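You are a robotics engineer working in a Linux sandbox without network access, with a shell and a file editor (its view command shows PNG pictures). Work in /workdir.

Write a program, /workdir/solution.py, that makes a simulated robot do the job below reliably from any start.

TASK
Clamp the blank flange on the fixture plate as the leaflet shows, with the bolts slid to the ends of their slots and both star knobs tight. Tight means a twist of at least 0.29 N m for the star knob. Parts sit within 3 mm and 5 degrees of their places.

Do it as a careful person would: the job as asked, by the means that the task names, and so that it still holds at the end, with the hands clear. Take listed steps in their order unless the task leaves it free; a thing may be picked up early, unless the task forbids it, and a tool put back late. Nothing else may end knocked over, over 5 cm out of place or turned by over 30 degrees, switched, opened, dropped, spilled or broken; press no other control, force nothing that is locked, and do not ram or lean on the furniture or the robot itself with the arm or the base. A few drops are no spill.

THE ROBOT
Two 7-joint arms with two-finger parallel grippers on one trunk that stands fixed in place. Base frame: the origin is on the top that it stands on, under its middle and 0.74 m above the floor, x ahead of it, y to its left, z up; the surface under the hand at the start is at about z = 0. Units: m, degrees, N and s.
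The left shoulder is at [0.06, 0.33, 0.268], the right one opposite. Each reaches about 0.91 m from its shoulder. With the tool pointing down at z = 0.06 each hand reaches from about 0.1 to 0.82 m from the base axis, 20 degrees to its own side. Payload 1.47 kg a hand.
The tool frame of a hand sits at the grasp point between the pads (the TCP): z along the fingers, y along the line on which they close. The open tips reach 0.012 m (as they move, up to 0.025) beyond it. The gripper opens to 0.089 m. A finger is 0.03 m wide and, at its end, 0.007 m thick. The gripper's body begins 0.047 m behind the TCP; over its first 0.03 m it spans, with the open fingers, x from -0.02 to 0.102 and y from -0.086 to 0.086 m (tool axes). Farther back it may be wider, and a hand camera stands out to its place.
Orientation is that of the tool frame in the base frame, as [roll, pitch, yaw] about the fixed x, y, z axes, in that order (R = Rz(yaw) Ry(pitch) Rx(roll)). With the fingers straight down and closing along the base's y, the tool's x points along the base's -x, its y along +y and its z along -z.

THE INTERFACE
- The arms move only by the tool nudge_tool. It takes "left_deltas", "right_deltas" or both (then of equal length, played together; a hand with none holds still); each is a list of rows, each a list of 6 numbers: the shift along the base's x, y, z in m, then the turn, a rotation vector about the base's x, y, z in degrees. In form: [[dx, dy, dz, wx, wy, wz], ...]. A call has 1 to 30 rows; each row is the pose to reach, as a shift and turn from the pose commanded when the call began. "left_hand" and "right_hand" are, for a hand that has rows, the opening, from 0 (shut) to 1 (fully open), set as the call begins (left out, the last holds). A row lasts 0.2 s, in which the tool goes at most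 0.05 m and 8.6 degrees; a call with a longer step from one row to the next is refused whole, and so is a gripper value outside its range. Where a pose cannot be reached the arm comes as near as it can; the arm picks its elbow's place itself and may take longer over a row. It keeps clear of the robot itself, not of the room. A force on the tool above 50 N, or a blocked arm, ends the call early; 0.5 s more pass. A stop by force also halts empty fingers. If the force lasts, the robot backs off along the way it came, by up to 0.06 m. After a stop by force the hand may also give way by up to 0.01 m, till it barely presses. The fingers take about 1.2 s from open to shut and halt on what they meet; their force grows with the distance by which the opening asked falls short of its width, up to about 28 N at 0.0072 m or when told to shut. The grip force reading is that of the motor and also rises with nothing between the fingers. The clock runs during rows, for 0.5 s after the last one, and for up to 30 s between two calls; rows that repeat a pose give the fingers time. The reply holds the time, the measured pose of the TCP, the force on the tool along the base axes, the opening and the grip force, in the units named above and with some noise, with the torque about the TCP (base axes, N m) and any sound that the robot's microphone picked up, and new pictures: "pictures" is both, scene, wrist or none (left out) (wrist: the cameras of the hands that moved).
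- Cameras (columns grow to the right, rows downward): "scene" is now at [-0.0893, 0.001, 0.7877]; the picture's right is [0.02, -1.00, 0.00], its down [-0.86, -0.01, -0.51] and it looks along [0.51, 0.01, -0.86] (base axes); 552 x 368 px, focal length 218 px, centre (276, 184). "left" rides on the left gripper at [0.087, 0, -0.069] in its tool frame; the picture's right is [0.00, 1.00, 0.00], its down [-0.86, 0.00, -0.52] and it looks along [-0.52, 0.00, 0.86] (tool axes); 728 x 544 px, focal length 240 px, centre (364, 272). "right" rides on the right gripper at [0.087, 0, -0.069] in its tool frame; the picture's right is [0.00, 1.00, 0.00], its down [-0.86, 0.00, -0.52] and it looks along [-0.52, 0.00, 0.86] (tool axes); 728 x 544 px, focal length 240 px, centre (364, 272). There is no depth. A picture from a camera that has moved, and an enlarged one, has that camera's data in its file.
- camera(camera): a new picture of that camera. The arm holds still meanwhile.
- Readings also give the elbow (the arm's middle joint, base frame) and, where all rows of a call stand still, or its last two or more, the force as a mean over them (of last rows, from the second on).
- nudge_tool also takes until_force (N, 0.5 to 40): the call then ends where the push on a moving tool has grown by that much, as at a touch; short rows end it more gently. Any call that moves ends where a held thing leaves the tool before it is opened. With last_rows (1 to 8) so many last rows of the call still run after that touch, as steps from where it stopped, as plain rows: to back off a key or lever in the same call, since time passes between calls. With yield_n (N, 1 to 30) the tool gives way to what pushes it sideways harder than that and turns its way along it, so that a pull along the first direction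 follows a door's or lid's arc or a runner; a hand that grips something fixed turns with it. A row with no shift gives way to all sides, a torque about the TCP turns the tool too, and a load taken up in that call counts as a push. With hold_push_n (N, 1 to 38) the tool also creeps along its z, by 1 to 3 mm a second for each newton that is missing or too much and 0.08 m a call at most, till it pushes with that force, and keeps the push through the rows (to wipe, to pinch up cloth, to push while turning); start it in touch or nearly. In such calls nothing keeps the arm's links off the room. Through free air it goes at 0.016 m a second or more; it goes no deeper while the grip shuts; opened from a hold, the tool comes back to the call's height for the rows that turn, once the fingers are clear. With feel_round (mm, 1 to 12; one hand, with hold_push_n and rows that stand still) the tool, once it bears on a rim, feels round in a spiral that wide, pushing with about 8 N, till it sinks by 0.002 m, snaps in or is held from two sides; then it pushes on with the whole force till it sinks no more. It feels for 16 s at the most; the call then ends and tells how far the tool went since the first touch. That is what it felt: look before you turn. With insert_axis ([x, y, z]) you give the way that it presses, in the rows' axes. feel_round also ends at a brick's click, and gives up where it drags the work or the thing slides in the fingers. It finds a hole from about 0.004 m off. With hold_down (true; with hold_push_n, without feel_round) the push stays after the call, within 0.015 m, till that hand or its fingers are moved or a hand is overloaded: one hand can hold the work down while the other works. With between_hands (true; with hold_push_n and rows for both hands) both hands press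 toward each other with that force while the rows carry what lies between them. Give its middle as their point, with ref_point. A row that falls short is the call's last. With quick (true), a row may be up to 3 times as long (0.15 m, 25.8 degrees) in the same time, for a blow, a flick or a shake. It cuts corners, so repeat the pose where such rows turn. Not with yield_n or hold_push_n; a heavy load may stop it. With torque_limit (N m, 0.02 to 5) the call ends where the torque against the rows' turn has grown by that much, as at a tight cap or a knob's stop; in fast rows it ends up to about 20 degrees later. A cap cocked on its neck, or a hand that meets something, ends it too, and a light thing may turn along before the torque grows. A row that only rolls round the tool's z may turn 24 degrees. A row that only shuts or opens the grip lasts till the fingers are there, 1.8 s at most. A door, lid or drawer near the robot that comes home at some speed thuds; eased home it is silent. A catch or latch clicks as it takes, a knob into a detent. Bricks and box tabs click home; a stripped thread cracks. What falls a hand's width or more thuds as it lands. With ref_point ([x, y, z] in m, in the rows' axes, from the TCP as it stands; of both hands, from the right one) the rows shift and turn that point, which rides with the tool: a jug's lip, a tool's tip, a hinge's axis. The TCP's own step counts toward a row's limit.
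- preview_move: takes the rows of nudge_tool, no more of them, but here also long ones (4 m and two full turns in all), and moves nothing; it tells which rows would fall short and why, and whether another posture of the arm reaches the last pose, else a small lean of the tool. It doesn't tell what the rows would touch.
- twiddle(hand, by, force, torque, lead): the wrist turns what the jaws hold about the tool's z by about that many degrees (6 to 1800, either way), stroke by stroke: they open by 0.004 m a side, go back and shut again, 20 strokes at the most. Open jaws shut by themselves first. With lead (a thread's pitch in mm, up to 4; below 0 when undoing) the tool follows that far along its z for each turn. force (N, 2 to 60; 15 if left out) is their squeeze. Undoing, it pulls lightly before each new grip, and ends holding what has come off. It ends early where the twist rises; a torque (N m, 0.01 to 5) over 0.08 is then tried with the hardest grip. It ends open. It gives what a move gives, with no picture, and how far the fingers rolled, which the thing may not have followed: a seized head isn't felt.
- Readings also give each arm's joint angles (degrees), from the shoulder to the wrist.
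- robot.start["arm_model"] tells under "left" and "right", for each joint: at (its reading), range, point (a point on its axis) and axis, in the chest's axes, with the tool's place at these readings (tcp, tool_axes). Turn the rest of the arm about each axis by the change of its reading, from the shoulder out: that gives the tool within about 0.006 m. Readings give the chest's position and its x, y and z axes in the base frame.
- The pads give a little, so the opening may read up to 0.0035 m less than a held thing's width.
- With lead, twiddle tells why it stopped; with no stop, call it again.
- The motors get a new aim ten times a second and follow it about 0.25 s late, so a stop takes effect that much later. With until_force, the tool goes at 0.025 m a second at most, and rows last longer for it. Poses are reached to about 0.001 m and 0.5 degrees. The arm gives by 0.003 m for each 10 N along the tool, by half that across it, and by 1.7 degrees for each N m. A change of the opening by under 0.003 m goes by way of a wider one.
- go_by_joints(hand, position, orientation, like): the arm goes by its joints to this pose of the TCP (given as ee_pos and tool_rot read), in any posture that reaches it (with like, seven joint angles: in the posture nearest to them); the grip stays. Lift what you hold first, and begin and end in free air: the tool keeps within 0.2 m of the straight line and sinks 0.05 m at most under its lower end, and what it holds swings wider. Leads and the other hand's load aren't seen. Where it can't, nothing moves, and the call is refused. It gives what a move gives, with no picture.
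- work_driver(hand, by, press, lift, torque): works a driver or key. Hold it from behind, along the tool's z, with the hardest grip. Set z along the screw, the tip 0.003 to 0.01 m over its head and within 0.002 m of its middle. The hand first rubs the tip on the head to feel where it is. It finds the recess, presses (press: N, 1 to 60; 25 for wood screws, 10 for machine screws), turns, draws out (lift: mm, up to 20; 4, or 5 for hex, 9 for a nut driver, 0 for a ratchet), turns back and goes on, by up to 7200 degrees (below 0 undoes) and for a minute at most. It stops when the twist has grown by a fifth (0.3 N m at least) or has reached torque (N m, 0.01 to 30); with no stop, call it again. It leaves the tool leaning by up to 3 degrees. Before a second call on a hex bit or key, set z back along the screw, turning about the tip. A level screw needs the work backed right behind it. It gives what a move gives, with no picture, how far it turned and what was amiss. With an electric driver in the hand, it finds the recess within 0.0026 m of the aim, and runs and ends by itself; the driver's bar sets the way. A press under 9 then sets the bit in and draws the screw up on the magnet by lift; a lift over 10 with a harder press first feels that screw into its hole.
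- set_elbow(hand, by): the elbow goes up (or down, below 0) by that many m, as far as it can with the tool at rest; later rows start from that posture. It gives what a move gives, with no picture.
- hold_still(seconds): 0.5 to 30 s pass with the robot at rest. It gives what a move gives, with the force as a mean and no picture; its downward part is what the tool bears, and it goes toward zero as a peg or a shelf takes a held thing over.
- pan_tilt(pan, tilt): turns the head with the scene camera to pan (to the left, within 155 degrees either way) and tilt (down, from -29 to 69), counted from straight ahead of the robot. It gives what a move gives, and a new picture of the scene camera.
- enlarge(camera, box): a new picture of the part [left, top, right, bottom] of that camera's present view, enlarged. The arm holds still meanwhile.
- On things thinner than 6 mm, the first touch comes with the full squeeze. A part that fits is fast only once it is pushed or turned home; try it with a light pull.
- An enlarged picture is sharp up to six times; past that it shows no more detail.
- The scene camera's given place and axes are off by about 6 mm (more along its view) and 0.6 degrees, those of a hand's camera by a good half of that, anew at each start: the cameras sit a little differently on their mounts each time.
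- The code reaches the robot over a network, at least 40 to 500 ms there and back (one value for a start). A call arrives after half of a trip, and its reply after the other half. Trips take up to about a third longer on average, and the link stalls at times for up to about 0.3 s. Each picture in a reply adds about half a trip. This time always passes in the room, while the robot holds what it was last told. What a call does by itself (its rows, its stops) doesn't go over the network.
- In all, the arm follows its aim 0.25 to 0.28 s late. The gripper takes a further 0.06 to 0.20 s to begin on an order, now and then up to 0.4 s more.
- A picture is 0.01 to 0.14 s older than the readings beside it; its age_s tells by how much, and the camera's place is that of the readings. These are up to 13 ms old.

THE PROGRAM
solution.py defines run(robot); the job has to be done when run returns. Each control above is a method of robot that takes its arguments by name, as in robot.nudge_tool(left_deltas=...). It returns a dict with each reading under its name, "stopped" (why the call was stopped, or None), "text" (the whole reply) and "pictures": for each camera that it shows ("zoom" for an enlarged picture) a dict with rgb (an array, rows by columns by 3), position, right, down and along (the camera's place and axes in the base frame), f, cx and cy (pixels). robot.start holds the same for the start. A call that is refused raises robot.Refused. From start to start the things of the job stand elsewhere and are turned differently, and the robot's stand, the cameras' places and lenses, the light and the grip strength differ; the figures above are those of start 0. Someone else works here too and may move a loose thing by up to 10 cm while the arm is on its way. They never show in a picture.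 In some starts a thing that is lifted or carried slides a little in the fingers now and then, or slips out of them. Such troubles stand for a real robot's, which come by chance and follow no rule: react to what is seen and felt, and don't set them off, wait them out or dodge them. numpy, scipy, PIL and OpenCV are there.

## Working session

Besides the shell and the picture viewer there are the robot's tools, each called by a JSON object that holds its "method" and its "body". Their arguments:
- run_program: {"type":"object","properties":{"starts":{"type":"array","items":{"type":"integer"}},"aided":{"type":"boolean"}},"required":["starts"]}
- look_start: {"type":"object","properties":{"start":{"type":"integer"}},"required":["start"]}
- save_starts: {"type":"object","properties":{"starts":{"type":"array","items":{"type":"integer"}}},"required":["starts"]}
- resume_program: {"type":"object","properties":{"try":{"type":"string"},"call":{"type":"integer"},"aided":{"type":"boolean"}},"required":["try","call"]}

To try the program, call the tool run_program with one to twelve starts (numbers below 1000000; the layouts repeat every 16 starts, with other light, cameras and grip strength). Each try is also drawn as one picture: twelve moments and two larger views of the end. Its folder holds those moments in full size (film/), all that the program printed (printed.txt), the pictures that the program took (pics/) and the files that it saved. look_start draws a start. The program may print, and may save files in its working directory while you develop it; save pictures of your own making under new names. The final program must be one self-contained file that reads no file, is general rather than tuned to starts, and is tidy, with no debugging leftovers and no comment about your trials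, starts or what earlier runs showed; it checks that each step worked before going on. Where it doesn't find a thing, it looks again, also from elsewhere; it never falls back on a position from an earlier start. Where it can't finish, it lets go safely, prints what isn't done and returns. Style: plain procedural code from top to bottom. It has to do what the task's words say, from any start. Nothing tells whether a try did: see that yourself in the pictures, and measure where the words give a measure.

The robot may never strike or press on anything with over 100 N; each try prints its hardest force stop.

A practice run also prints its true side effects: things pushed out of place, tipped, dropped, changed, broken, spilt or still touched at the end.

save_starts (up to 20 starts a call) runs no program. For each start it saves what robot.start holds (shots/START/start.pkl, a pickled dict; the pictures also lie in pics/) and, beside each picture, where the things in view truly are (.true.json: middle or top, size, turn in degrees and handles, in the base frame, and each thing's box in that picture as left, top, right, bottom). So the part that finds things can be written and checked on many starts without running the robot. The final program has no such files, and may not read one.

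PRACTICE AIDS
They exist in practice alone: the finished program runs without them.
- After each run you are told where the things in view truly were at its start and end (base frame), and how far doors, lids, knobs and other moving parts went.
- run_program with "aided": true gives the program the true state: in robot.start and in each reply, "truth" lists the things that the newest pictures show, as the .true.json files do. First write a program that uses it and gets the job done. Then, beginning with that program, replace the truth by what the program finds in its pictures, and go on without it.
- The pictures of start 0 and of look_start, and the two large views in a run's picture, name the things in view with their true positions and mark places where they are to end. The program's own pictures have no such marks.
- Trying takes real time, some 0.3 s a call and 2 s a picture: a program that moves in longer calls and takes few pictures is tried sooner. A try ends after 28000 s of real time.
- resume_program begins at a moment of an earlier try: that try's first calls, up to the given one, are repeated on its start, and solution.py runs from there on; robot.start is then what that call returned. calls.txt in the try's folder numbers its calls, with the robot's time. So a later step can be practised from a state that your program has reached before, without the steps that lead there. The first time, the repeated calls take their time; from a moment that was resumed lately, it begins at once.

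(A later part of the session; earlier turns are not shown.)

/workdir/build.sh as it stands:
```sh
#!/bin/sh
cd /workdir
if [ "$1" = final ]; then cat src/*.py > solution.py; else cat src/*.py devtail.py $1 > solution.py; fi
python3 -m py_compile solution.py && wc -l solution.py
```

```bash
cd /workdir && cat src/60_survey.py src/70_plan.py
```

```text
# ---------------------------------------------------------------- looking

def hand_view(job, hand, point=None, half_width=None):
    """A picture of a hand's camera; given a point, an enlarged one that shows half_width to its sides."""
    tool = tool_pose(job, hand)
    pose, lens = tool @ job['mounts'][hand], job['robot'].start['pictures'][hand]
    if point is None:
        picture = call(job, 'camera', camera=hand)['pictures'][hand]
    else:
        size, local = np.array(lens['rgb'].shape[1::-1]), apply(inverse(pose), point)
        half = size / size[1] * np.clip(half_width * lens['f'] / local[2], size[1] / 12, size[1] / 2)
        middle = np.clip(local[:2] / local[2] * lens['f'] + (lens['cx'], lens['cy']), half, size - half)
        picture = call(job, 'enlarge', camera=hand, box=np.r_[middle - half, middle + half].tolist())['pictures']['zoom']
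    fingers = gripper_shape(round(opening_of(job, hand) / MM), with_camera=False)
    return dict(view_of(picture, pose, [(fingers, tool)]), hand=hand, tool=tool, **job['tints'][hand])


def scene_view(picture):
    pose = frame(picture['position'])
    pose[:3, :3] = Rotation.from_matrix(np.c_[picture['right'], picture['down'], picture['along']]).as_matrix()
    return view_of(picture, pose)


def middle_of(thing):
    return apply(thing['pose'], MODELS[thing['name']]['middle'])


def others(job, *left_out):
    return [thing for thing in job['things'] if not any(thing is other for other in left_out)]


def clear_the_view(job):
    """Lifts both hands over the leaflet's height, opens them and takes them to the sides."""
    for hand in HANDS:
        here = tool_pose(job, hand)
        glide(job, hand, shifted(here, UP * max(0.0, 0.33 - here[2, 3])), **{f'{hand}_hand': 1.0})
    for hand in sorted(HANDS, key=lambda hand: tool_pose(job, hand)[1, 3] * INWARD[hand]):
        park(job, hand)


def find_standing(name, view, middles, reach, yaws):
    """Where a large thing stands in a picture of the scene camera, and how well it matches."""
    model, shifts = MODELS[name], level_shifts(*reach, 0.006)
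    guesses = [best_match(model, [frame(middle, UP * yaw) for yaw in yaws], [view], shifts, 0.007)[0] for middle in middles]
    poses = [fit(model, guess, [view], [8, 8, 0, 0, 0, 4], reaches=(10, 7, 5)) for guess in guesses]
    return max(((pose, match(model, pose, [view], 0.004)) for pose in poses), key=lambda found: found[1])


def find_plate_and_leaflet(job):
    """The rough places of the plate and the leaflet, from the scene camera."""
    for pan, tilt in ((0, 56), (20, 62), (-20, 50), (0, 44)):
        view = scene_view(call(job, 'pan_tilt', pan=pan, tilt=tilt)['pictures']['scene'])
        plate, plate_score = find_standing('plate', view, [(0.35, y, 0) for y in np.linspace(-0.4, 0.4, 5)], (0.16, 0.1), range(-20, 21, 4))
        behind = [apply(plate, (0.3, y, 0)) for y in np.linspace(-0.3, 0.3, 5)]
        leaflet, leaflet_score = find_standing('leaflet', view, behind, (0.16, 0.08), range(-32, 33, 4))
        if plate_score > 0.24 and leaflet_score > 0.35:
            job['plate'], job['leaflet'] = dict(name='plate', pose=plate), dict(name='leaflet', pose=leaflet)
            job['things'] += [job['plate'], job['leaflet']]
            return
    raise Trouble('the plate and the leaflet are not to be seen')


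def nearer_hand(job, point):
    return min(HANDS, key=lambda hand: bearing(job, hand, point)[0])


def look_at_plate(job, hand, turn):
    """Close pictures of the plate from four sides."""
    radius, heading = bearing(job, hand, job['plate']['pose'][:3, 3])
    return [hand_view(job, hand) for yaw in (-130, -45, 45, 130)
            if travel(job, hand, around(job, hand, np.clip(radius, 0.24, 0.64), heading, 0.105, yaw + turn))]


def look_over_table(job, hand, turn):
    """Pictures of the table from above, round an arm's axis."""
    stations = [(0.36, heading, 0.3, 0, 20) for heading in (70, 25, -20)] + [(0.24, heading, 0.19, 0, 5) for heading in (-35, 20, 75)]
    return [hand_view(job, hand) for radius, heading, *rest in stations
            if travel(job, hand, around(job, hand, radius, heading + turn, *rest))]


def look_at(job, point, half_width, count, height=0.14):
    """Pictures of a place from several sides, with the nearer hand."""
    hand = min(HANDS, key=lambda hand: bearing(job, hand, point)[0] - 0.2 * (hand not in job['parked']))
    radius, heading = bearing(job, hand, point)
    ready_fingers(job, hand, FULLY_OPEN)
    views = []
    for yaw, aside in ((-60, 0), (60, 0), (0, 0), (-120, 0), (120, 0), (-20, -20), (20, -35)):
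        pose = around(job, hand, np.clip(radius, 0.22, 0.64), heading + aside, height, yaw)
        if len(views) < count and travel(job, hand, pose):
            views.append(hand_view(job, hand, point, half_width))
    return views


def missing(job):
    """How many of each part are not found."""
    return {name: count - sum(thing['name'] == name for thing in job['things']) for name, count in COUNTS.items()}


def find_parts(job, views, middle, reach, fallen=False):
    """Adds the missing parts that some pictures show; a doubtful one gets a closer look first."""
    found = detect(views, job['things'], missing(job), middle, reach, fallen)
    job['things'] += found
    for part in found:
        if part['score'] < SURE:
            close = look_at(job, middle_of(part), 2.5 * MODELS[part['name']]['radius'], 2)
            views += close
            part['pose'], part['score'] = examine(part['name'], [part['pose']], [among(view, others(job, part)) for view in close], 0.008)
            if part['score'] < SURE:
                job['things'] = others(job, part)


def search_table(job, views, fallen=False):
    find_parts(job, views, apply(job['plate']['pose'], (0, -0.04, 0)), (0.34, 0.62), fallen)


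def measure_on_plate(job, part, views):
    """Measures a part on the plate afresh, by its edges alone; gives the share of them that the pictures show."""
    views = [dict(among(view, others(job, part)), table=None) for view in views]
    yaws = range(0, PERIODS['knob'], 10) if part['name'] == 'knob' else (0,)
    pose, _ = examine(part['name'], [part['pose'] @ frame(turn=UP * yaw) for yaw in yaws], views, 0.008)
    views = best_views(views, MODELS[part['name']], pose, 4)
    score = match(MODELS[part['name']], pose, views, 0.0008) if views else 0.0
    if score > SHOWS:
        part['pose'] = pose
    return score


def search_plate(job, name, seats):
    """Adds a missing part that has dropped into one of some seats, or onto the plate or what is fitted there."""
    fixture = [job['plate'], *job['seated'].values()]
    views = [dict(among(view, job['things']), table=None) for view in look_at(job, middle_of(job['plate']), 0.2, 3, height=0.17)]
    guesses = [(pose, 1.0) for pose in seats]
    for seed, fallen in itertools.product(ledges(fixture), (False, True)):
        pose, score = examine(name, [shifted(pose, seed) for pose in resting_poses(name, fallen)], views, 0.016)
        if has_room(job['things'], dict(name=name, pose=pose)):
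            guesses.append((pose, score))
    parts = [dict(name=name, pose=pose) for pose, _ in sorted(guesses, key=lambda guess: -guess[1])[:len(seats) + 8]]
    for part in sorted(parts, key=lambda part: -measure_on_plate(job, part, views))[:2]:
        middle = middle_of(part)
        if measure_on_plate(job, part, look_at(job, middle, MODELS[name]['radius'] + 0.025, 3, height=0.17)) > 0.45:
            job['things'].append(part)
            return


def survey(job):
    """Measures the plate and the cameras' mounts, and finds all loose things."""
    views = []
    for turn in (0, 20, -20):
        for hand in HANDS:
            views += look_at_plate(job, hand, turn) + look_over_table(job, hand, turn)
        plate, mounts, score = calibrate(job['plate']['pose'], views)
        if score < 0.4:
            continue
        job['plate']['pose'], job['mounts'] = plate, mounts
        for hand in HANDS:
            own = [view for view in views if view['hand'] == hand]
            for view in own:
                view['pose'] = view['tool'] @ mounts[hand]
            job['tints'][hand] = dict(table=table_colour([among(view, job['things']) for view in own], plate))
        measure_leaflet(job, views)
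        views = [dict(view, **job['tints'][view['hand']]) for view in views]
        search_table(job, views)
        if not any(missing(job).values()):
            return
    if not all(job['tints'].values()):
        raise Trouble('the plate could not be measured')


def measure_leaflet(job, views):
    model, pose = MODELS['leaflet'], job['leaflet']['pose']
    views = sorted((dict(view, table=None) for view in views), key=lambda view: -share_seen(view, model, pose))[:4]
    pose, _ = best_match(model, [pose @ frame(turn=UP * yaw) for yaw in range(-4, 5, 2)], views, level_shifts(0.04, 0.024, 0.004), 0.005)
    job['leaflet']['pose'] = fit(model, pose, views, [5, 5, 0, 0, 0, 2], reaches=(6, 4, 3))


# ---------------------------------------------------------------- choosing a grip

# In mm and degrees: the width between the pads, the height of the pinch on the part, how far the
# finger tips reach past the pinch, and the step between the tool's yaws on the part.
GRIPS = dict(bolt=(11.7, 64, 14, 15), post=(23.6, 24, 7, 15), plug=(29.4, 33, 10, 15), flange=(47.8, 22, 9.5, 15),
             strap=(28.2, 8, 6, 180), washer=(27.8, 5.5, 4, 15), knob=(45.2, 23.5, 10, 60))
SPARE = 0.014
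HOVER = 0.06
TIGHT_SPOT = -0.003


def width_of(name):
    return GRIPS[name][0] * MM


@functools.cache
def grips(name, fallen=False):
    """The tool's poses on a part, in the part's frame, each after its cost; the best come first."""
    _, height, depth, step = GRIPS[name]
    pitches = (0, -10, 10, -20, 20, -30, 30, -45, 45, -60, 60, -90, 90)
    shares, drops = ((1, 0.5, 0.1), (0, 20, 40) if name == 'bolt' else (0,)) if fallen else ((1, 0.5), (0,))
    options = []
    for yaw, pitch, aside, share, drop in itertools.product(range(0, 360, step), pitches, (0, 10, -10), shares, drops):
        pad = np.array([aside * MM, 0, tip_reach(width_of(name)) - depth * share * MM])
        options.append((abs(pitch) / 8 + abs(aside) / 7 + 3 * (1 - share) + drop / 30,
                        pointing_down(UP * (height - drop) * MM, yaw) @ frame(turn=(0, pitch, 0)) @ frame(-pad)))
    return sorted(options, key=lambda option: option[0])


def strain(job, hand, opening, poses, cloud):
    """What it costs to have the gripper at some poses: little where there is room, infinite where it can't be."""
    arm, body = job['arms'][hand], gripper_shape(round(opening / MM))
    if lowest(body, poses[0]) < 0.0018 or poses[0][2, 2] > -0.45:
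        return np.inf
    costs = []
    for pose in poses:
        angles = posture(arm, pose)
        if angles is None:
            return np.inf
        elbow, wrist, _ = arm_chain(arm, angles)
        room = min(clearance(body, shifted(pose, UP * 0.004), cloud) - 0.004, arm_clearance(job, elbow, wrist, pose))
        own_room = clearance(gripper_shape(round(opening / MM), with_camera=False), pose, job['keep_off'])
        across = min(bearing(job, other_hand(hand), point)[0] for point in (wrist, pose[:3, 3]))
        if room < 0 or own_room < -0.003 or across < 0.18:
            return np.inf
        limit = np.minimum(angles - arm['limits'][:, 0], arm['limits'][:, 1] - angles)[:6].min()
        costs.append(np.interp(room, [0, 0.004], [2, 0]) + np.interp(own_room, [-0.003, 0.002, 0.02], [10, 2, 0])
                     + np.interp(across, [0.18, 0.27], [10, 0]) + np.interp(limit, [3, 12], [2, 0])
                     + np.interp(np.linalg.norm(wrist - arm['shoulder']), [0.5, 0.62], [0, 1.5]) + abs(angles[6]) / 300)
    return max(costs)


def backed_off(pose, distance):
    return pose @ frame(-UP * distance)


def pick_strain(job, hand, name, pose, cloud):
    """The cost of coming to a grip, and the opening for it.

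    Narrow fingers fit into a tight spot; wide open, they pass on both sides of an arm's base."""
    way = [backed_off(pose, HOVER * share) for share in (0, 0.25, 0.5, 1)]
    usual, narrow = width_of(name) + SPARE, width_of(name) + 0.006
    if lowest(gripper_shape(round(usual / MM)), pose) < 0.0018 or posture(job['arms'][hand], pose) is None:
        return np.inf, usual
    room, options = clearance(gripper_shape(round(usual / MM)), pose, cloud), [(0, usual)]
    if room < 0.0018:
        options.append((4, narrow))
    elif bearing(job, hand, pose[:3, 3])[0] < 0.13:
        options.append((2, FULLY_OPEN))
    return min((extra + strain(job, hand, opening, way, cloud), opening) for extra, opening in options)


def place_strain(job, hand, name, pose, entry, cloud):
    return strain(job, hand, width_of(name) + SPARE, [shifted(pose, UP * rise) for rise in (0, entry + 0.03)], cloud)


def was_refused(job, hand, pose):
    return any(hand == other and np.linalg.norm(pose[:3, 3] - refused[:3, 3]) < 0.02 and np.linalg.norm(turn_of(pose @ inverse(refused))) < 18
               for other, refused in job['refused'])


def has_fallen(part):
    return lean_of(part['pose']) > 15


def choose_grip(job, part, targets, entry, suits=None):
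    """The hand, grip and target with which a part is best taken from where it is to one of some targets."""
    name, best = part['name'], dict(cost=np.inf)
    here, there = obstacles(job['things']), obstacles(others(job, part))
    for (cost, grip), hand in itertools.product(grips(name, has_fallen(part)), HANDS):
        pose = part['pose'] @ grip
        if cost >= best['cost']:
            break
        if abs(pose[2, 1]) > 0.52 or was_refused(job, hand, pose):
            continue
        pick_cost, opening = pick_strain(job, hand, name, pose, here)
        cost += pick_cost + 8 * abs(pose[2, 1]) + 0.5 * (hand in job['parked'])
        for target in targets:
            if cost < best['cost'] and (suits is None or suits(hand, target @ grip)) and not was_refused(job, hand, target @ grip):
                total = cost + place_strain(job, hand, name, target @ grip, entry, there)
                if total < best['cost']:
                    best = dict(cost=total, part=part, hand=hand, grip=grip, opening=opening, target=target, entry=entry)
    return best


def cheapest(plans):
    return min(plans, key=lambda plan: plan['cost'], default=dict(cost=np.inf))


def alike(name, pose):
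    """The poses in which a part looks the same as in the given one."""
    return [pose @ frame(turn=UP * yaw) for yaw in range(0, 360, PERIODS.get(name, 30))]
```

```bash
cd /workdir && cat src/80_handle.py
```

```text
# ---------------------------------------------------------------- handling one part

def in_reach(job, hand, pose):
    row = row_to(job, hand, pose)
    text = job['robot'].preview_move(**{f'{hand}_deltas': [(row * share).tolist() for share in (0.5, 1)]})['text']
    return 'fall short' not in text


def confirm(job, hand, part):
    """Measures a resting part afresh from where the hand is; tells whether it shows there."""
    name, middle = part['name'], frame(middle_of(part))
    view = among(hand_view(job, hand, middle[:3, 3], MODELS[name]['radius'] + 0.025), others(job, part))
    if lowest(MODELS[name], part['pose']) > 0.004:
        return measure_on_plate(job, part, [view]) > SHOWS
    yaws = (0, 180) if name == 'strap' else (0,)
    pose, score = examine(name, [middle @ frame(turn=UP * yaw) @ inverse(middle) @ part['pose'] for yaw in yaws], [view], 0.008)
    if score > SURE:
        part['pose'] = pose
    return score > SURE


def feel_down(job, hand, name):
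    """Sets the finger tips down on what a low part lies on, so that they hold all of its height."""
    if opening_of(job, hand) > width_of(name) + SPARE + 0.003:
        set_fingers(job, hand, width_of(name) + SPARE)
    nudge(job, hand, [0, 0, -0.006, 0, 0, 0], 10, until_force=2.5)


def take(job, plan):
    """Shuts the fingers on a part with the planned grip."""
    part, hand = plan['part'], plan['hand']
    name, planned = part['name'], part['pose'] @ plan['grip']
    ready_fingers(job, hand, plan['opening'])
    if not (travel(job, hand, backed_off(planned, HOVER), TIGHT_SPOT) and in_reach(job, hand, planned)):
        job['refused'].append((hand, planned))
        park(job, hand)
        raise Trouble(f'the {hand} arm does not reach the {name}')
    if not confirm(job, hand, part):
        job['refused'].append((hand, planned))
        raise lost(part)
    pose = part['pose'] @ plan['grip']
    if np.linalg.norm(pose[:3, 3] - planned[:3, 3]) > 0.004 or np.linalg.norm(turn_of(pose @ inverse(planned))) > 12:
        raise Trouble(f'the {name} has shifted')
    if not all(glide(job, hand, backed_off(pose, distance), step, until_force=6) for distance, step in ((0.035, 0.01), (0.006, 0.005), (0, 0.003))):
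        glide(job, hand, backed_off(pose, HOVER))
        job['refused'].append((hand, planned))
        raise Trouble(f'the fingers meet something at the {name}')
    if lowest(gripper_shape(round(width_of(name) / MM)), pose) < lowest(MODELS[name], part['pose']) + 0.005:
        feel_down(job, hand, name)
    off = apply(inverse(tool_pose(job, hand)), pose[:3, 3])
    set_fingers(job, hand, 0)
    if abs(opening_of(job, hand) - width_of(name)) > 0.003:
        set_fingers(job, hand, max(opening_of(job, hand) + SPARE, plan['opening']))
        glide(job, hand, backed_off(pose, HOVER))
        raise lost(part)
    job['held'] = dict(part=part, hand=hand, grip=plan['grip'] @ frame(-off * [1, 0, 1]))


def lift(job):
    """Lifts the held part off its support, and sees whether it has come along."""
    draw_up(job, job['held']['hand'], 0.025)
    if measure_hold(job) > 0.012:
        let_down(job)


def measure_hold(job):
    """Measures how the part sits between the fingers; gives how far it has slid or swivelled there."""
    check_hold(job)
    held, before = job['held'], held_pose(job)
    model, tool = MODELS[held['part']['name']], tool_pose(job, held['hand'])
    view = among(hand_view(job, held['hand'], apply(before, model['middle']), model['radius'] + 0.015), others(job, held['part']))
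    pinch, angles = tool @ frame(UP * 0.015), np.arange(-18, 19, 3)
    swivels = [pinch @ frame(turn=(0, angle, 0)) @ inverse(pinch) @ before for angle in angles]
    aside = unit(np.cross(UP, tool[:3, 1]))
    axes = np.c_[aside, tool[:3, 1], np.cross(aside, tool[:3, 1])]
    steps = level_shifts(0.006, 0.018, 0.0005) + (0, 0.01, 0)
    slides = steps @ axes[:, [0, 2, 1]].T
    doubts = np.minimum(abs(steps), 0.012) @ [40, 8, 0] + 0.015 * abs(angles)[:, None]
    scores = np.array([edge_scores(model, swivel, view, slides, 0.0006) for swivel in swivels]) - doubts
    i, j = np.unravel_index(scores.argmax(), scores.shape)
    pose = fit(model, shifted(swivels[i], slides[j]), [view], [0.3, 0.3, 0.3, 0, 0.5, 1], axes, reaches=(1.2, 0.8))
    held['grip'] = inverse(pose) @ tool
    return apart(model, pose, before)


def carry(job, pose):
    """Brings the held part to a pose in free air, allowing for how it sits in the fingers; tells whether there was a way."""
    held = job['held']
    for _ in range(3):
        if not travel(job, held['hand'], pose @ held['grip'], TIGHT_SPOT):
            return False
        measure_hold(job)
        if apart(MODELS[held['part']['name']], held_pose(job), pose) < 0.003:
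            break
    return True


def push_to(job, pose, force=4):
    """Moves the held part slowly toward a pose till it meets something; gives its height over that pose."""
    glide(job, job['held']['hand'], pose @ job['held']['grip'], step=0.0012, until_force=force)
    check_hold(job)
    return (held_pose(job) - pose)[2, 3]


def lower(job, target, entry):
    """Lowers the held part into its target; tells whether it went in.

    If it is held up it is rubbed round the rim; a bolt would swivel at that, and is tried to both sides instead."""
    hand, name = job['held']['hand'], job['held']['part']['name']
    across = job['plate']['pose'][:3, 1] * MM

    def home():
        return (held_pose(job) - target)[2, 3] < min(0.0035, entry / 2)

    for _ in range(3):
        if not carry(job, shifted(target, UP * (entry + 0.008))):
            break
        for aside in (0, 0, 0.8, -0.8, 1.6, -1.6) if name == 'bolt' else (0,):
            above = shifted(target, UP * (entry + 0.0025) + across * aside)
            for _ in range(2):
                glide(job, hand, above @ job['held']['grip'], step=0.004)
            push_to(job, shifted(held_pose(job), UP * -(entry + 0.006)), force=3.5)
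            if home():
                return True
        for _ in range(0 if name == 'bolt' else 2):
            nudge(job, hand, np.zeros(6), 3, hold_push_n=7, feel_round=4, insert_axis=[0, 0, -1])
            check_hold(job)
            if home():
                return True
        glide(job, hand, shifted(tool_pose(job, hand), UP * (target[2, 3] + entry + 0.008 - held_pose(job)[2, 3])), step=0.005)
    return False


def let_go(job):
    """Opens the fingers and draws the hand up from the part."""
    part, hand = job['held']['part'], job['held']['hand']
    part['pose'], job['held'] = held_pose(job), None
    set_fingers(job, hand, width_of(part['name']) + SPARE)
    glide(job, hand, shifted(backed_off(tool_pose(job, hand), 0.02), UP * 0.03), step=0.012)


def let_down(job):
    """Lowers the held part straight down till it bears, and lets it go there; it has to be found anew."""
    part = job['held']['part']
    depth = lowest(MODELS[part['name']], held_pose(job)) + 0.005
    nudge(job, job['held']['hand'], [0, 0, -depth, 0, 0, 0], 30, until_force=3)
    let_go(job)
    raise lost(part)


def set_down(job, target):
    """Sets the held part down on the table; tells whether there was a way."""
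    part = job['held']['part']
    if not carry(job, shifted(target, UP * 0.012)):
        return False
    push_to(job, shifted(target, UP * -0.005), force=3)
    let_go(job)
    part['pose'] = target
    return True


def open_spots(job, part):
    """Three open places for a part that the hands reach straight from above, near its way to the plate."""
    spots = apply(job['plate']['pose'], level_shifts(0.24, 0.52, 0.04))
    spots = spots[[0.27 < bearing(job, nearer_hand(job, spot), spot)[0] < 0.5 and spot[0] > 0.12 for spot in spots]]
    rooms = np.linalg.norm(obstacles(job['things'])[::3, None, :2] - spots[:, :2], axis=2).min(0)
    spots = spots[rooms > min(MODELS[part['name']]['radius'] + 0.05, np.sort(rooms)[-6])]
    ways_there = np.linalg.norm(spots - middle_of(part), axis=1) + np.linalg.norm(spots - job['plate']['pose'][:3, 3], axis=1)
    return spots[np.argsort(ways_there)][:6:2]


def upright_places(job, part):
    return [pose for spot in open_spots(job, part) for pose in alike(part['name'], frame(spot))]


def lying_places(job, part):
    """Poses in which a fallen part lies on an open place, across the line from the nearer arm."""
    centred, poses = shifted(part['pose'], -middle_of(part)), []
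    for spot, across in itertools.product(open_spots(job, part), (90, -90)):
        out = spot - job['arms'][nearer_hand(job, spot)]['shoulder']
        pose = frame(turn=UP * (across + np.degrees(np.arctan2(out[1], out[0]) - np.arctan2(centred[1, 2], centred[0, 2])))) @ centred
        poses.append(shifted(pose, spot - UP * lowest(MODELS[part['name']], pose)))
    return poses


def plan_relay(job, part):
    """A plan to set a part on an open place from where it can be taken better: upright if that can be done."""
    plan = choose_grip(job, part, upright_places(job, part), 0)
    if plan['cost'] > 15 and has_fallen(part):
        plan = cheapest([plan, choose_grip(job, part, lying_places(job, part), 0)])
    return dict(plan, cost=plan['cost'] + 6, relay=True)


def put_away(job):
    """Sets the held part down on an open place, or else where it came from, or else where it is."""
    held = job['held']
    part, cloud = held['part'], obstacles(others(job, held['part']))
    places = sorted(upright_places(job, part), key=lambda place: place_strain(job, held['hand'], part['name'], place @ held['grip'], 0, cloud))
    if not any(set_down(job, place) for place in places[:3] + [part['pose']]):
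        let_down(job)


def find_again(job, part):
    """Looks for a lost part near its last place."""
    job['things'] = others(job, part)
    place = middle_of(part) * [1, 1, 0]
    views = look_at(job, place, 0.2, 3, height=0.18)
    for fallen in (False, True):
        if missing(job)[part['name']]:
            find_parts(job, views, place, (0.2, 0.2), fallen)


def look_everywhere(job, name, seats):
    """Looks for what is missing of a kind all over the table, and then on the plate and in some seats."""
    views = []
    for turn in (0, 20):
        if missing(job)[name]:
            views += [view for hand in HANDS for view in look_over_table(job, hand, turn)]
        for fallen in (False, True):
            if missing(job)[name]:
                search_table(job, views, fallen)
        if missing(job)[name]:
            search_plate(job, name, seats)
```

```bash
cd /workdir && cat src/85_steps.py src/90_run.py; cat devtail.py
```

```text
# ---------------------------------------------------------------- the steps of the leaflet

# In the leaflet's order and in mm: a seat's distance to either side of the plate's middle, its
# height, and how far the part is lowered after it first meets anything.
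SEATS = dict(bolt=(87, 12, 22), post=(128, 22, 12), plug=(0, 20, 14), flange=(0, 44, 22),
             strap=(95.5, 54, 36), washer=(87, 68, 22), knob=(87, 76, 4.2))
STEPS = [(name, side) for name, (aside, _, _) in SEATS.items() for side in ((1, -1) if aside else (1,))]
SIDE_NAMES = {1: ' on the left', -1: ' on the right'}
POCKET = np.array([-0.068, 0, 0])
GIVE = np.array([0.15, 0.15, 0.3]) * MM
THREAD_START = 0.0098
LEAD = 0.00175
SNUG, TIGHT = 0.12, 0.46


def seat_of(job, name, side):
    aside, height, _ = SEATS[name]
    return job['plate']['pose'] @ frame((0, aside * side * MM, height * MM), UP * -90 * side)


def mouth_of(job, name, side):
    """Where a part comes to rest when it is lowered: a bolt before its slot, a knob on top of its thread."""
    mouth = seat_of(job, name, side)
    if name in ('washer', 'knob'):
        mouth[:2, 3] += 0.75 * (job['seated']['bolt', side]['pose'] - mouth)[:2, 3]
    return shifted(mouth, dict(bolt=job['plate']['pose'][:3, :3] @ POCKET, knob=UP * THREAD_START).get(name, 0 * UP))


def seat_offset(job, part, side):
    """How far a part is from its seat along the plate's axes, in mm; infinitely far if it is tipped or turned."""
    seat = seat_of(job, part['name'], side)
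    if has_fallen(part) or (part['name'] == 'strap' and abs(wrap(yaw_of(part['pose']) - yaw_of(seat))) > 5):
        return np.full(3, np.inf)
    return abs((part['pose'] - seat)[:3, 3] @ job['plate']['pose'][:3, :3]) / MM


def has_entered(job, part, side):
    """Whether a part is in its seat; for a bolt, anywhere in its slot; for a knob, anywhere on its thread."""
    return (seat_offset(job, part, side) < dict(bolt=(75, 4, 4), washer=(4, 4, 4), knob=(5, 5, 12)).get(part['name'], 3)).all()


def suits_step(job, name, hand, pose):
    """Whether a tool pose will do at a seat: to push a bolt squarely, to hold all of a washer, to turn a knob."""
    if name == 'bolt':
        return abs(pose[:3, 1] @ job['plate']['pose'][:3, 0]) > 0.95
    if name == 'washer':
        return lean_of(pose) > 165
    if name == 'knob':
        angles = posture(job['arms'][hand], pose)
        return lean_of(pose) > 179 and angles is not None and angles[6] * job['arms'][hand]['signs'][6] < 20
    return True


def loose_parts(job, names):
    return [thing for thing in others(job, *job['seated'].values()) if thing['name'] in names]


def plan_step(job, name, side):
    """The best plan to bring a loose part of a kind to its seat, or else to a better place, or to clear the way to it."""
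    parts, targets = loose_parts(job, [name]), alike(name, mouth_of(job, name, side))
    plan = cheapest(choose_grip(job, part, targets, SEATS[name][2] * MM, functools.partial(suits_step, job, name)) for part in parts)
    if plan['cost'] > 9:
        plan = cheapest([plan, *(plan_relay(job, part) for part in parts if plan['cost'] == np.inf or not part.get('relayed'))])

    def distance(other):
        return min(np.linalg.norm(middle_of(other) - middle_of(part)) for part in parts)

    for other in sorted(loose_parts(job, SEATS), key=distance):
        if plan['cost'] == np.inf and 0 < distance(other) < 0.14 and not other.get('relayed'):
            plan = plan_relay(job, other)
    if plan['cost'] == np.inf:
        raise Stuck(f'there is no way to grip the {name}')
    return plan


def slide_home(job, seat):
    """Slides the held bolt along its slot till it meets the end, giving way to the slot's walls."""
    hand, along = job['held']['hand'], job['plate']['pose'][:3, 0]
    off = (seat - held_pose(job))[:3, 3] * [1, 1, 0]
    left = off @ along
    push_to(job, shifted(held_pose(job), off - along * left))
    for _ in range(8):
        force = reading(job, hand, 'contact_force')
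        give = (force - along * (force @ along)) * GIVE
        nudge(job, hand, np.r_[along * min(left + 0.005, 0.026) + give, 0, 0, 0], 8, until_force=8)
        check_hold(job)
        before, left = left, (seat - held_pose(job))[:3, 3] @ along
        if left < 0.002 and before - left < min(before + 0.005, 0.026) - 0.002:
            return
    raise Trouble('the bolt does not slide to the end of its slot')


def wound(job, hand):
    """How far the wrist is turned clockwise from the middle of its range."""
    return reading(job, hand, 'joint angles')[6] * job['arms'][hand]['signs'][6]


def screw_tight(job, seat):
    """Turns the held knob down its bolt, stroke by stroke, and then tight."""
    hand, left = job['held']['hand'], np.clip((held_pose(job) - seat)[2, 3], 0, THREAD_START)
    last_height = seat[2, 3] + grips('knob')[0][1][2, 3]
    height, snug = last_height + left, left < 0.003
    for _ in range(16):
        if not snug:
            turn, before = 125 - wound(job, hand), wound(job, hand)
            snug = not nudge(job, hand, [0, 0, -LEAD * turn / 360, 0, 0, -turn], int(np.ceil(turn / 20)), torque_limit=SNUG)
            height = max(height - LEAD * (wound(job, hand) - before) / 360, last_height)
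            check_hold(job)
        twists = [0, 0]
        while snug and wound(job, hand) < 150:
            nudge(job, hand, [0, 0, 0, 0, 0, -5])
            twists.append(abs(reading(job, hand, 'moment')[2]))
            if min(twists[-2:]) > TIGHT - 0.03 and np.mean(twists[-2:]) > TIGHT:
                return
            snug = len(twists) < 8 or np.mean(twists[-3:]) > SNUG / 2
        held, job['held'] = job['held'], None
        set_fingers(job, hand, 0.062)
        turn = (wound(job, hand) + 130) // 60 * 60
        nudge(job, hand, [0, 0, 0, 0, 0, turn], int(np.ceil(turn / 22)))
        glide(job, hand, pointing_down((*seat[:2, 3], height), yaw_of(tool_pose(job, hand))))
        set_fingers(job, hand, 0)
        job['held'] = dict(held, grip=grips('knob')[0][1])
        check_hold(job)
    raise Trouble('the knob does not get tight')


def check_seat(job, hand, part, side):
    """Makes sure that a part that was let go sits in its seat, and sees whether it has dragged the bolt."""
    name, seat = part['name'], seat_of(job, part['name'], side)
    part['pose'] = frame((*part['pose'][:2, 3], seat[2, 3]), UP * yaw_of(part['pose']))
    middle, half_width = middle_of(part), MODELS[name]['radius'] + 0.025
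    views = [hand_view(job, hand, middle, half_width)]
    if measure_on_plate(job, part, views) < SHOWS or not has_entered(job, part, side):
        views = look_at(job, middle, half_width, 2, middle[2] + 0.09)
        if measure_on_plate(job, part, views) < SHOWS:
            raise lost(part)
    if name in ('strap', 'washer'):
        measure_on_plate(job, job['seated']['bolt', side], views)
    if not has_entered(job, part, side) or (name == 'bolt' and seat_offset(job, part, side)[0] > 2):
        raise Trouble(f'the {name} is not quite in its place')


def bring(job, plan):
    """Takes a part from where it rests and lowers it into its seat, or sets it down on a better place."""
    part, target = plan['part'], plan['target']
    take(job, plan)
    lift(job)
    if not (set_down(job, target) if plan.get('relay') else lower(job, target, plan['entry'])):
        job['refused'].append((plan['hand'], target @ plan['grip']))
        raise Trouble(f'the {part["name"]} does not go into its place')


def take_in_place(job, part, side):
    """Grips a bolt in its slot or a knob on its thread; gives the plan."""
    target = frame(seat_of(job, part['name'], side)[:3, 3], UP * yaw_of(part['pose']))
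    plan = choose_grip(job, part, [target], 0, functools.partial(suits_step, job, part['name']))
    if plan['cost'] == np.inf:
        raise Stuck(f'there is no way to grip the {part["name"]} again')
    take(job, plan)
    return plan


def free_hands(job):
    """Lets go of a held part that has entered a seat; sets any other down."""
    if job['held'] is None:
        return
    if any(has_entered(job, dict(job['held']['part'], pose=held_pose(job)), side) for side in (1, -1)):
        let_go(job)
    else:
        put_away(job)


def recover(job, name, side):
    """Frees the hands after a trouble, and finds what is lost or still missing for a step."""
    free_hands(job)
    for part in [thing for thing in job['things'] if thing.get('lost')]:
        find_again(job, part)
    look_everywhere(job, name, [seat_of(job, name, side), mouth_of(job, name, side)])
    if missing(job)[name]:
        raise Stuck(f'a {name} is not to be found')


def try_step(job, name, side):
    """One attempt at a step; gives the part if it is then in its seat."""
    recover(job, name, side)
    entered = [part for part in loose_parts(job, [name]) if has_entered(job, part, side)]
    if entered and name not in ('bolt', 'knob'):
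        return entered[0]
    if entered:
        plan = take_in_place(job, entered[0], side)
    else:
        plan = plan_step(job, name, side)
        bring(job, plan)
    if plan.get('relay'):
        plan['part']['relayed'] = not has_fallen(plan['part'])
        return None
    if name == 'bolt':
        slide_home(job, seat_of(job, name, side))
    if name == 'knob':
        screw_tight(job, seat_of(job, name, side))
    let_go(job)
    check_seat(job, plan['hand'], plan['part'], side)
    return plan['part']


def fit_part(job, name, side):
    """Does one step of the leaflet on one side."""
    for _ in range(12):
        try:
            part = try_step(job, name, side)
            if part is not None:
                job['seated'][name, side] = part
                return
        except Trouble as trouble:
            print(f'{trouble}; trying again')
    raise Stuck(f'the {name} does not come into its place')


def stand_clear(job):
    """Sets down what is still held, and takes both arms to the sides."""
    for _ in range(3):
        try:
            free_hands(job)
            for hand in HANDS:
                park(job, hand)
            return
        except (Stuck, job['robot'].Refused) as trouble:
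            print(f'while standing clear: {trouble}')


def run(robot):
    arms = {hand: arm_model(robot.start, hand) for hand in HANDS}
    body = [dict(name='mast', pose=frame())] + [dict(name='column', pose=frame(arm['shoulder'] * [1, 1, 0])) for arm in arms.values()]
    job = dict(robot=robot, now=dict(robot.start), arms=arms, things=body, mounts=dict.fromkeys(HANDS, MOUNT),
               tints={hand: {} for hand in HANDS}, held=None, parked=set(), refused=[], seated={},
               keep_off=obstacles([dict(column, name='keep_off') for column in body[1:]]))
    try:
        clear_the_view(job)
        find_plate_and_leaflet(job)
        survey(job)
        for name, side in STEPS:
            fit_part(job, name, side)
        # The second strap may have settled the flange under the first, so the first knob is tried once more.
        del job['seated']['knob', 1]
        fit_part(job, 'knob', 1)
        print('The flange is clamped and both knobs are tight.')
    except Exception as reason:
        print(f'Stopped: {reason}.')
        print('Not done:', ', '.join(name + SIDE_NAMES[side] * bool(SEATS[name][0]) for name, side in STEPS if (name, side) not in job['seated']))
    stand_clear(job)


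# ---- development logging
import pickle, time, traceback
np.set_printoptions(precision=4, suppress=True, linewidth=200)
_LOG, _SNAP, _J = [], [], {}
_NAMES = {'centring plug': 'plug', 'blank flange': 'flange', 'heel post': 'post', 'slot bolt': 'bolt', 'clamp strap': 'strap', 'thick washer': 'washer', 'star knob': 'knob', 'pin holder': 'holder'}
_OUT = open('debug.txt', 'w')


def _p(*a):
    print(f'[{_J.get("n", 0)}]', *a, file=_OUT, flush=True)


class _Spy:
    def __init__(self, robot):
        self.r, self.start, self.Refused = robot, robot.start, robot.Refused
        _LOG.append(('start', {}, self.slim(robot.start)))

    def slim(self, reply):
        out = dict(reply)
        out['pictures'] = {k: {a: b for a, b in p.items() if a != 'rgb'} for k, p in (reply.get('pictures') or {}).items()}
        return out

    def __getattr__(self, name):
        def go(**kw):
            _J['n'] = _J.get('n', 0) + 1
            try:
                reply = getattr(self.r, name)(**kw)
            except self.Refused as e:
                _LOG.append((name, kw, {'refused': str(e)}))
                _p('   REFUSED', name, kw.get('hand'), np.round(kw.get('position', 0), 3), np.round(kw.get('like', 0)), str(e)[:140])
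                raise
            _LOG.append((name, kw, self.slim(reply)))
            reply = dict(reply)
            if reply.get('pictures'):
                _J['truth'] = reply.get('truth')
            reply.pop('truth', None)
            if name == 'preview_move' and 'fall short' in reply['text']:
                _p('   preview', reply['text'][:400])
            if reply.get('stopped') and not ('until_force' in kw and 'as was asked' in reply['stopped']) or 'feel_round' in kw:
                _p('   stop', name, {k: v for k, v in kw.items() if 'deltas' not in k and k not in ('like', 'orientation', 'position')}, reply['stopped'], [l[:200] for l in reply['text'].split('\n') if 'felt' in l or 'sound' in l or 'heard' in l])
            return reply
        return go


def _true(name, pose):
    T = [t for t in _J.get('truth') or [] if _NAMES.get(t['name']) == name]
    if not T:
        return ''
    m = apply(pose, MODELS[name]['middle'])
    t = min(T, key=lambda t: np.linalg.norm(t['centre'] - m))
    return f"err {((m - t['centre']) * 1000).round(1)} yaw {wrap(yaw_of(pose) - t['yaw'] - 180 * (name == 'strap'), PERIODS.get(name, 1)):.1f} tilt {lean_of(pose):.1f}/{t['tilt']}"


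def _after(fname, report, before=None):
    f = globals()[fname]

    def g(*a, **k):
        b = before(*a, **k) if before else None
        _J['b' + fname] = b
        try:
            r = f(*a, **k)
        except Stuck as e:
            _p(fname, 'raises', type(e).__name__, e)
            raise
        except Exception:
            _p(fname, 'CRASH', traceback.format_exc())
            raise
        t = report(r, *a, **k)
        if t:
            _p(fname, t)
        return r
    globals()[fname] = g


def _snap(job, *a):
    _J['job'] = job
    _SNAP.append((_J.get('n', 0), a, pickle.dumps({k: v for k, v in job.items() if k not in ('robot', 'now')})))
    _p('=====', *a, 't', job['now']['time'])


def _last_examine(r, name, poses, views, reach):
    _J['examine'] = r[1]


def _hold(r, job):
    h = job['held']
    d = inverse(h['grip'])[:3, 3] - inverse(_J['bmeasure_hold'])[:3, 3]
    return f"change {(d * 1000).round(1)} {turn_of(inverse(h['grip']) @ _J['bmeasure_hold']).round(1)} {_true(h['part']['name'], held_pose(job))}"


_after('examine', _last_examine)
_after('match', lambda r, *a: _J.setdefault('m', []).append(r))
_after('calibrate', lambda r, *a: f'{r[0][:2, 3]} {yaw_of(r[0]):.2f} score {r[2]:.2f}')
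_after('detect', lambda r, *a: ' '.join(f"{p['name']}({p['pose'][0, 3]:.3f},{p['pose'][1, 3]:.3f},{lean_of(p['pose']):.0f}) {p['score']:.2f}" for p in r) or 'nothing')
_after('fit_part', lambda r, *a: None, _snap)
_after('try_step', lambda r, *a: None)
_after('survey', lambda r, *a: None)
_after('plan_step', lambda r, *a: f"{r['hand']} cost {r['cost']:.1f} relay {r.get('relay')} open {r['opening']:.3f} at {r['part']['pose'][:3, 3]} pitch {180 - lean_of(r['grip']):.0f} yaw {yaw_of(r['target'] @ r['grip']):.0f}")
_after('confirm', lambda r, job, hand, part: f"{r} {_J.get('examine', 0):.2f} moved {((part['pose'][:3, 3] - _J['bconfirm']) * 1000).round(1)} {_true(part['name'], part['pose'])}", lambda job, hand, part: part['pose'][:3, 3].copy())
_after('check_hold', lambda r, job: None)
_after('feel_down', lambda r, job, hand, name: f"z {reading(job, hand, 'ee_pos')[2]} F {reading(job, hand, 'contact_force')} {bool(job['now']['stopped'])}")
_after('take_in_place', lambda r, job, part, side: f"{r['hand']} cost {r['cost']:.1f}")
_after('search_plate', lambda r, job, name, seats: f'missing {missing(job)[name]}')
_after('put_away', lambda r, job: 'done')
_after('let_down', lambda r, job: 'done')
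_after('find_again', lambda r, job, part: f"last {part['pose'][:3, 3]}")
_after('take', lambda r, job, plan: f"width {opening_of(job, plan['hand'])} z {reading(job, plan['hand'], 'ee_pos')[2]} F {reading(job, plan['hand'], 'contact_force')}")
_after('measure_hold', _hold, lambda job: job['held']['grip'])
_after('push_to', lambda r, job, *a, **k: f"left {((a[0] - held_pose(job))[:3, 3] * 1000).round(1)} F {reading(job, job['held']['hand'], 'contact_force')} {'stop' if job['now']['stopped'] else ''}")
_after('nudge', lambda r, job, hand, row, rows=1, **k: k.get('until_force') == 8 and f"row {(np.array(row[:3]) * 1000).round(1)} at {(reading(job, hand, 'ee_pos') * 1000).round(1)} F {reading(job, hand, 'contact_force')} free {r}")
_after('lower', lambda r, job, target, entry: f"{r} off {((held_pose(job) - target)[:3, 3] * 1000).round(1)}")
_after('screw_tight', lambda r, job, axis: f"z {held_pose(job)[2, 3]:.4f} M {reading(job, job['held']['hand'], 'moment')}")
_after('check_seat', lambda r, job, hand, part, side: f"{((part['pose'] - seat_of(job, part['name'], side))[:3, 3] * 1000).round(1)}")
_after('measure_on_plate', lambda r, job, part, views: f"{part['name']} score {r:.2f} {part['pose'][:3, 3]} {_true(part['name'], part['pose'])}")
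_run = run


def run(robot):
    t = time.process_time()
    try:
        _run(_Spy(robot))
    except Exception:
        print(traceback.format_exc())
    import resource
    print('cpu', round(time.process_time() - t), 'MB', resource.getrusage(resource.RUSAGE_SELF).ru_maxrss // 1024)
    pickle.dump(_LOG, open('log.pkl', 'wb'))
    pickle.dump(_SNAP, open('snap.pkl', 'wb'))
    _OUT.close()
```

```bash
cd /workdir && pgrep -af "t43|t44"; ./build.sh && cp -r src old/src_027 && free -m
```

```text
1814 solution.py
               total        used        free      shared  buff/cache   available
Mem:            3987         373        3507          13         338        3613
Swap:              0           0           0
```

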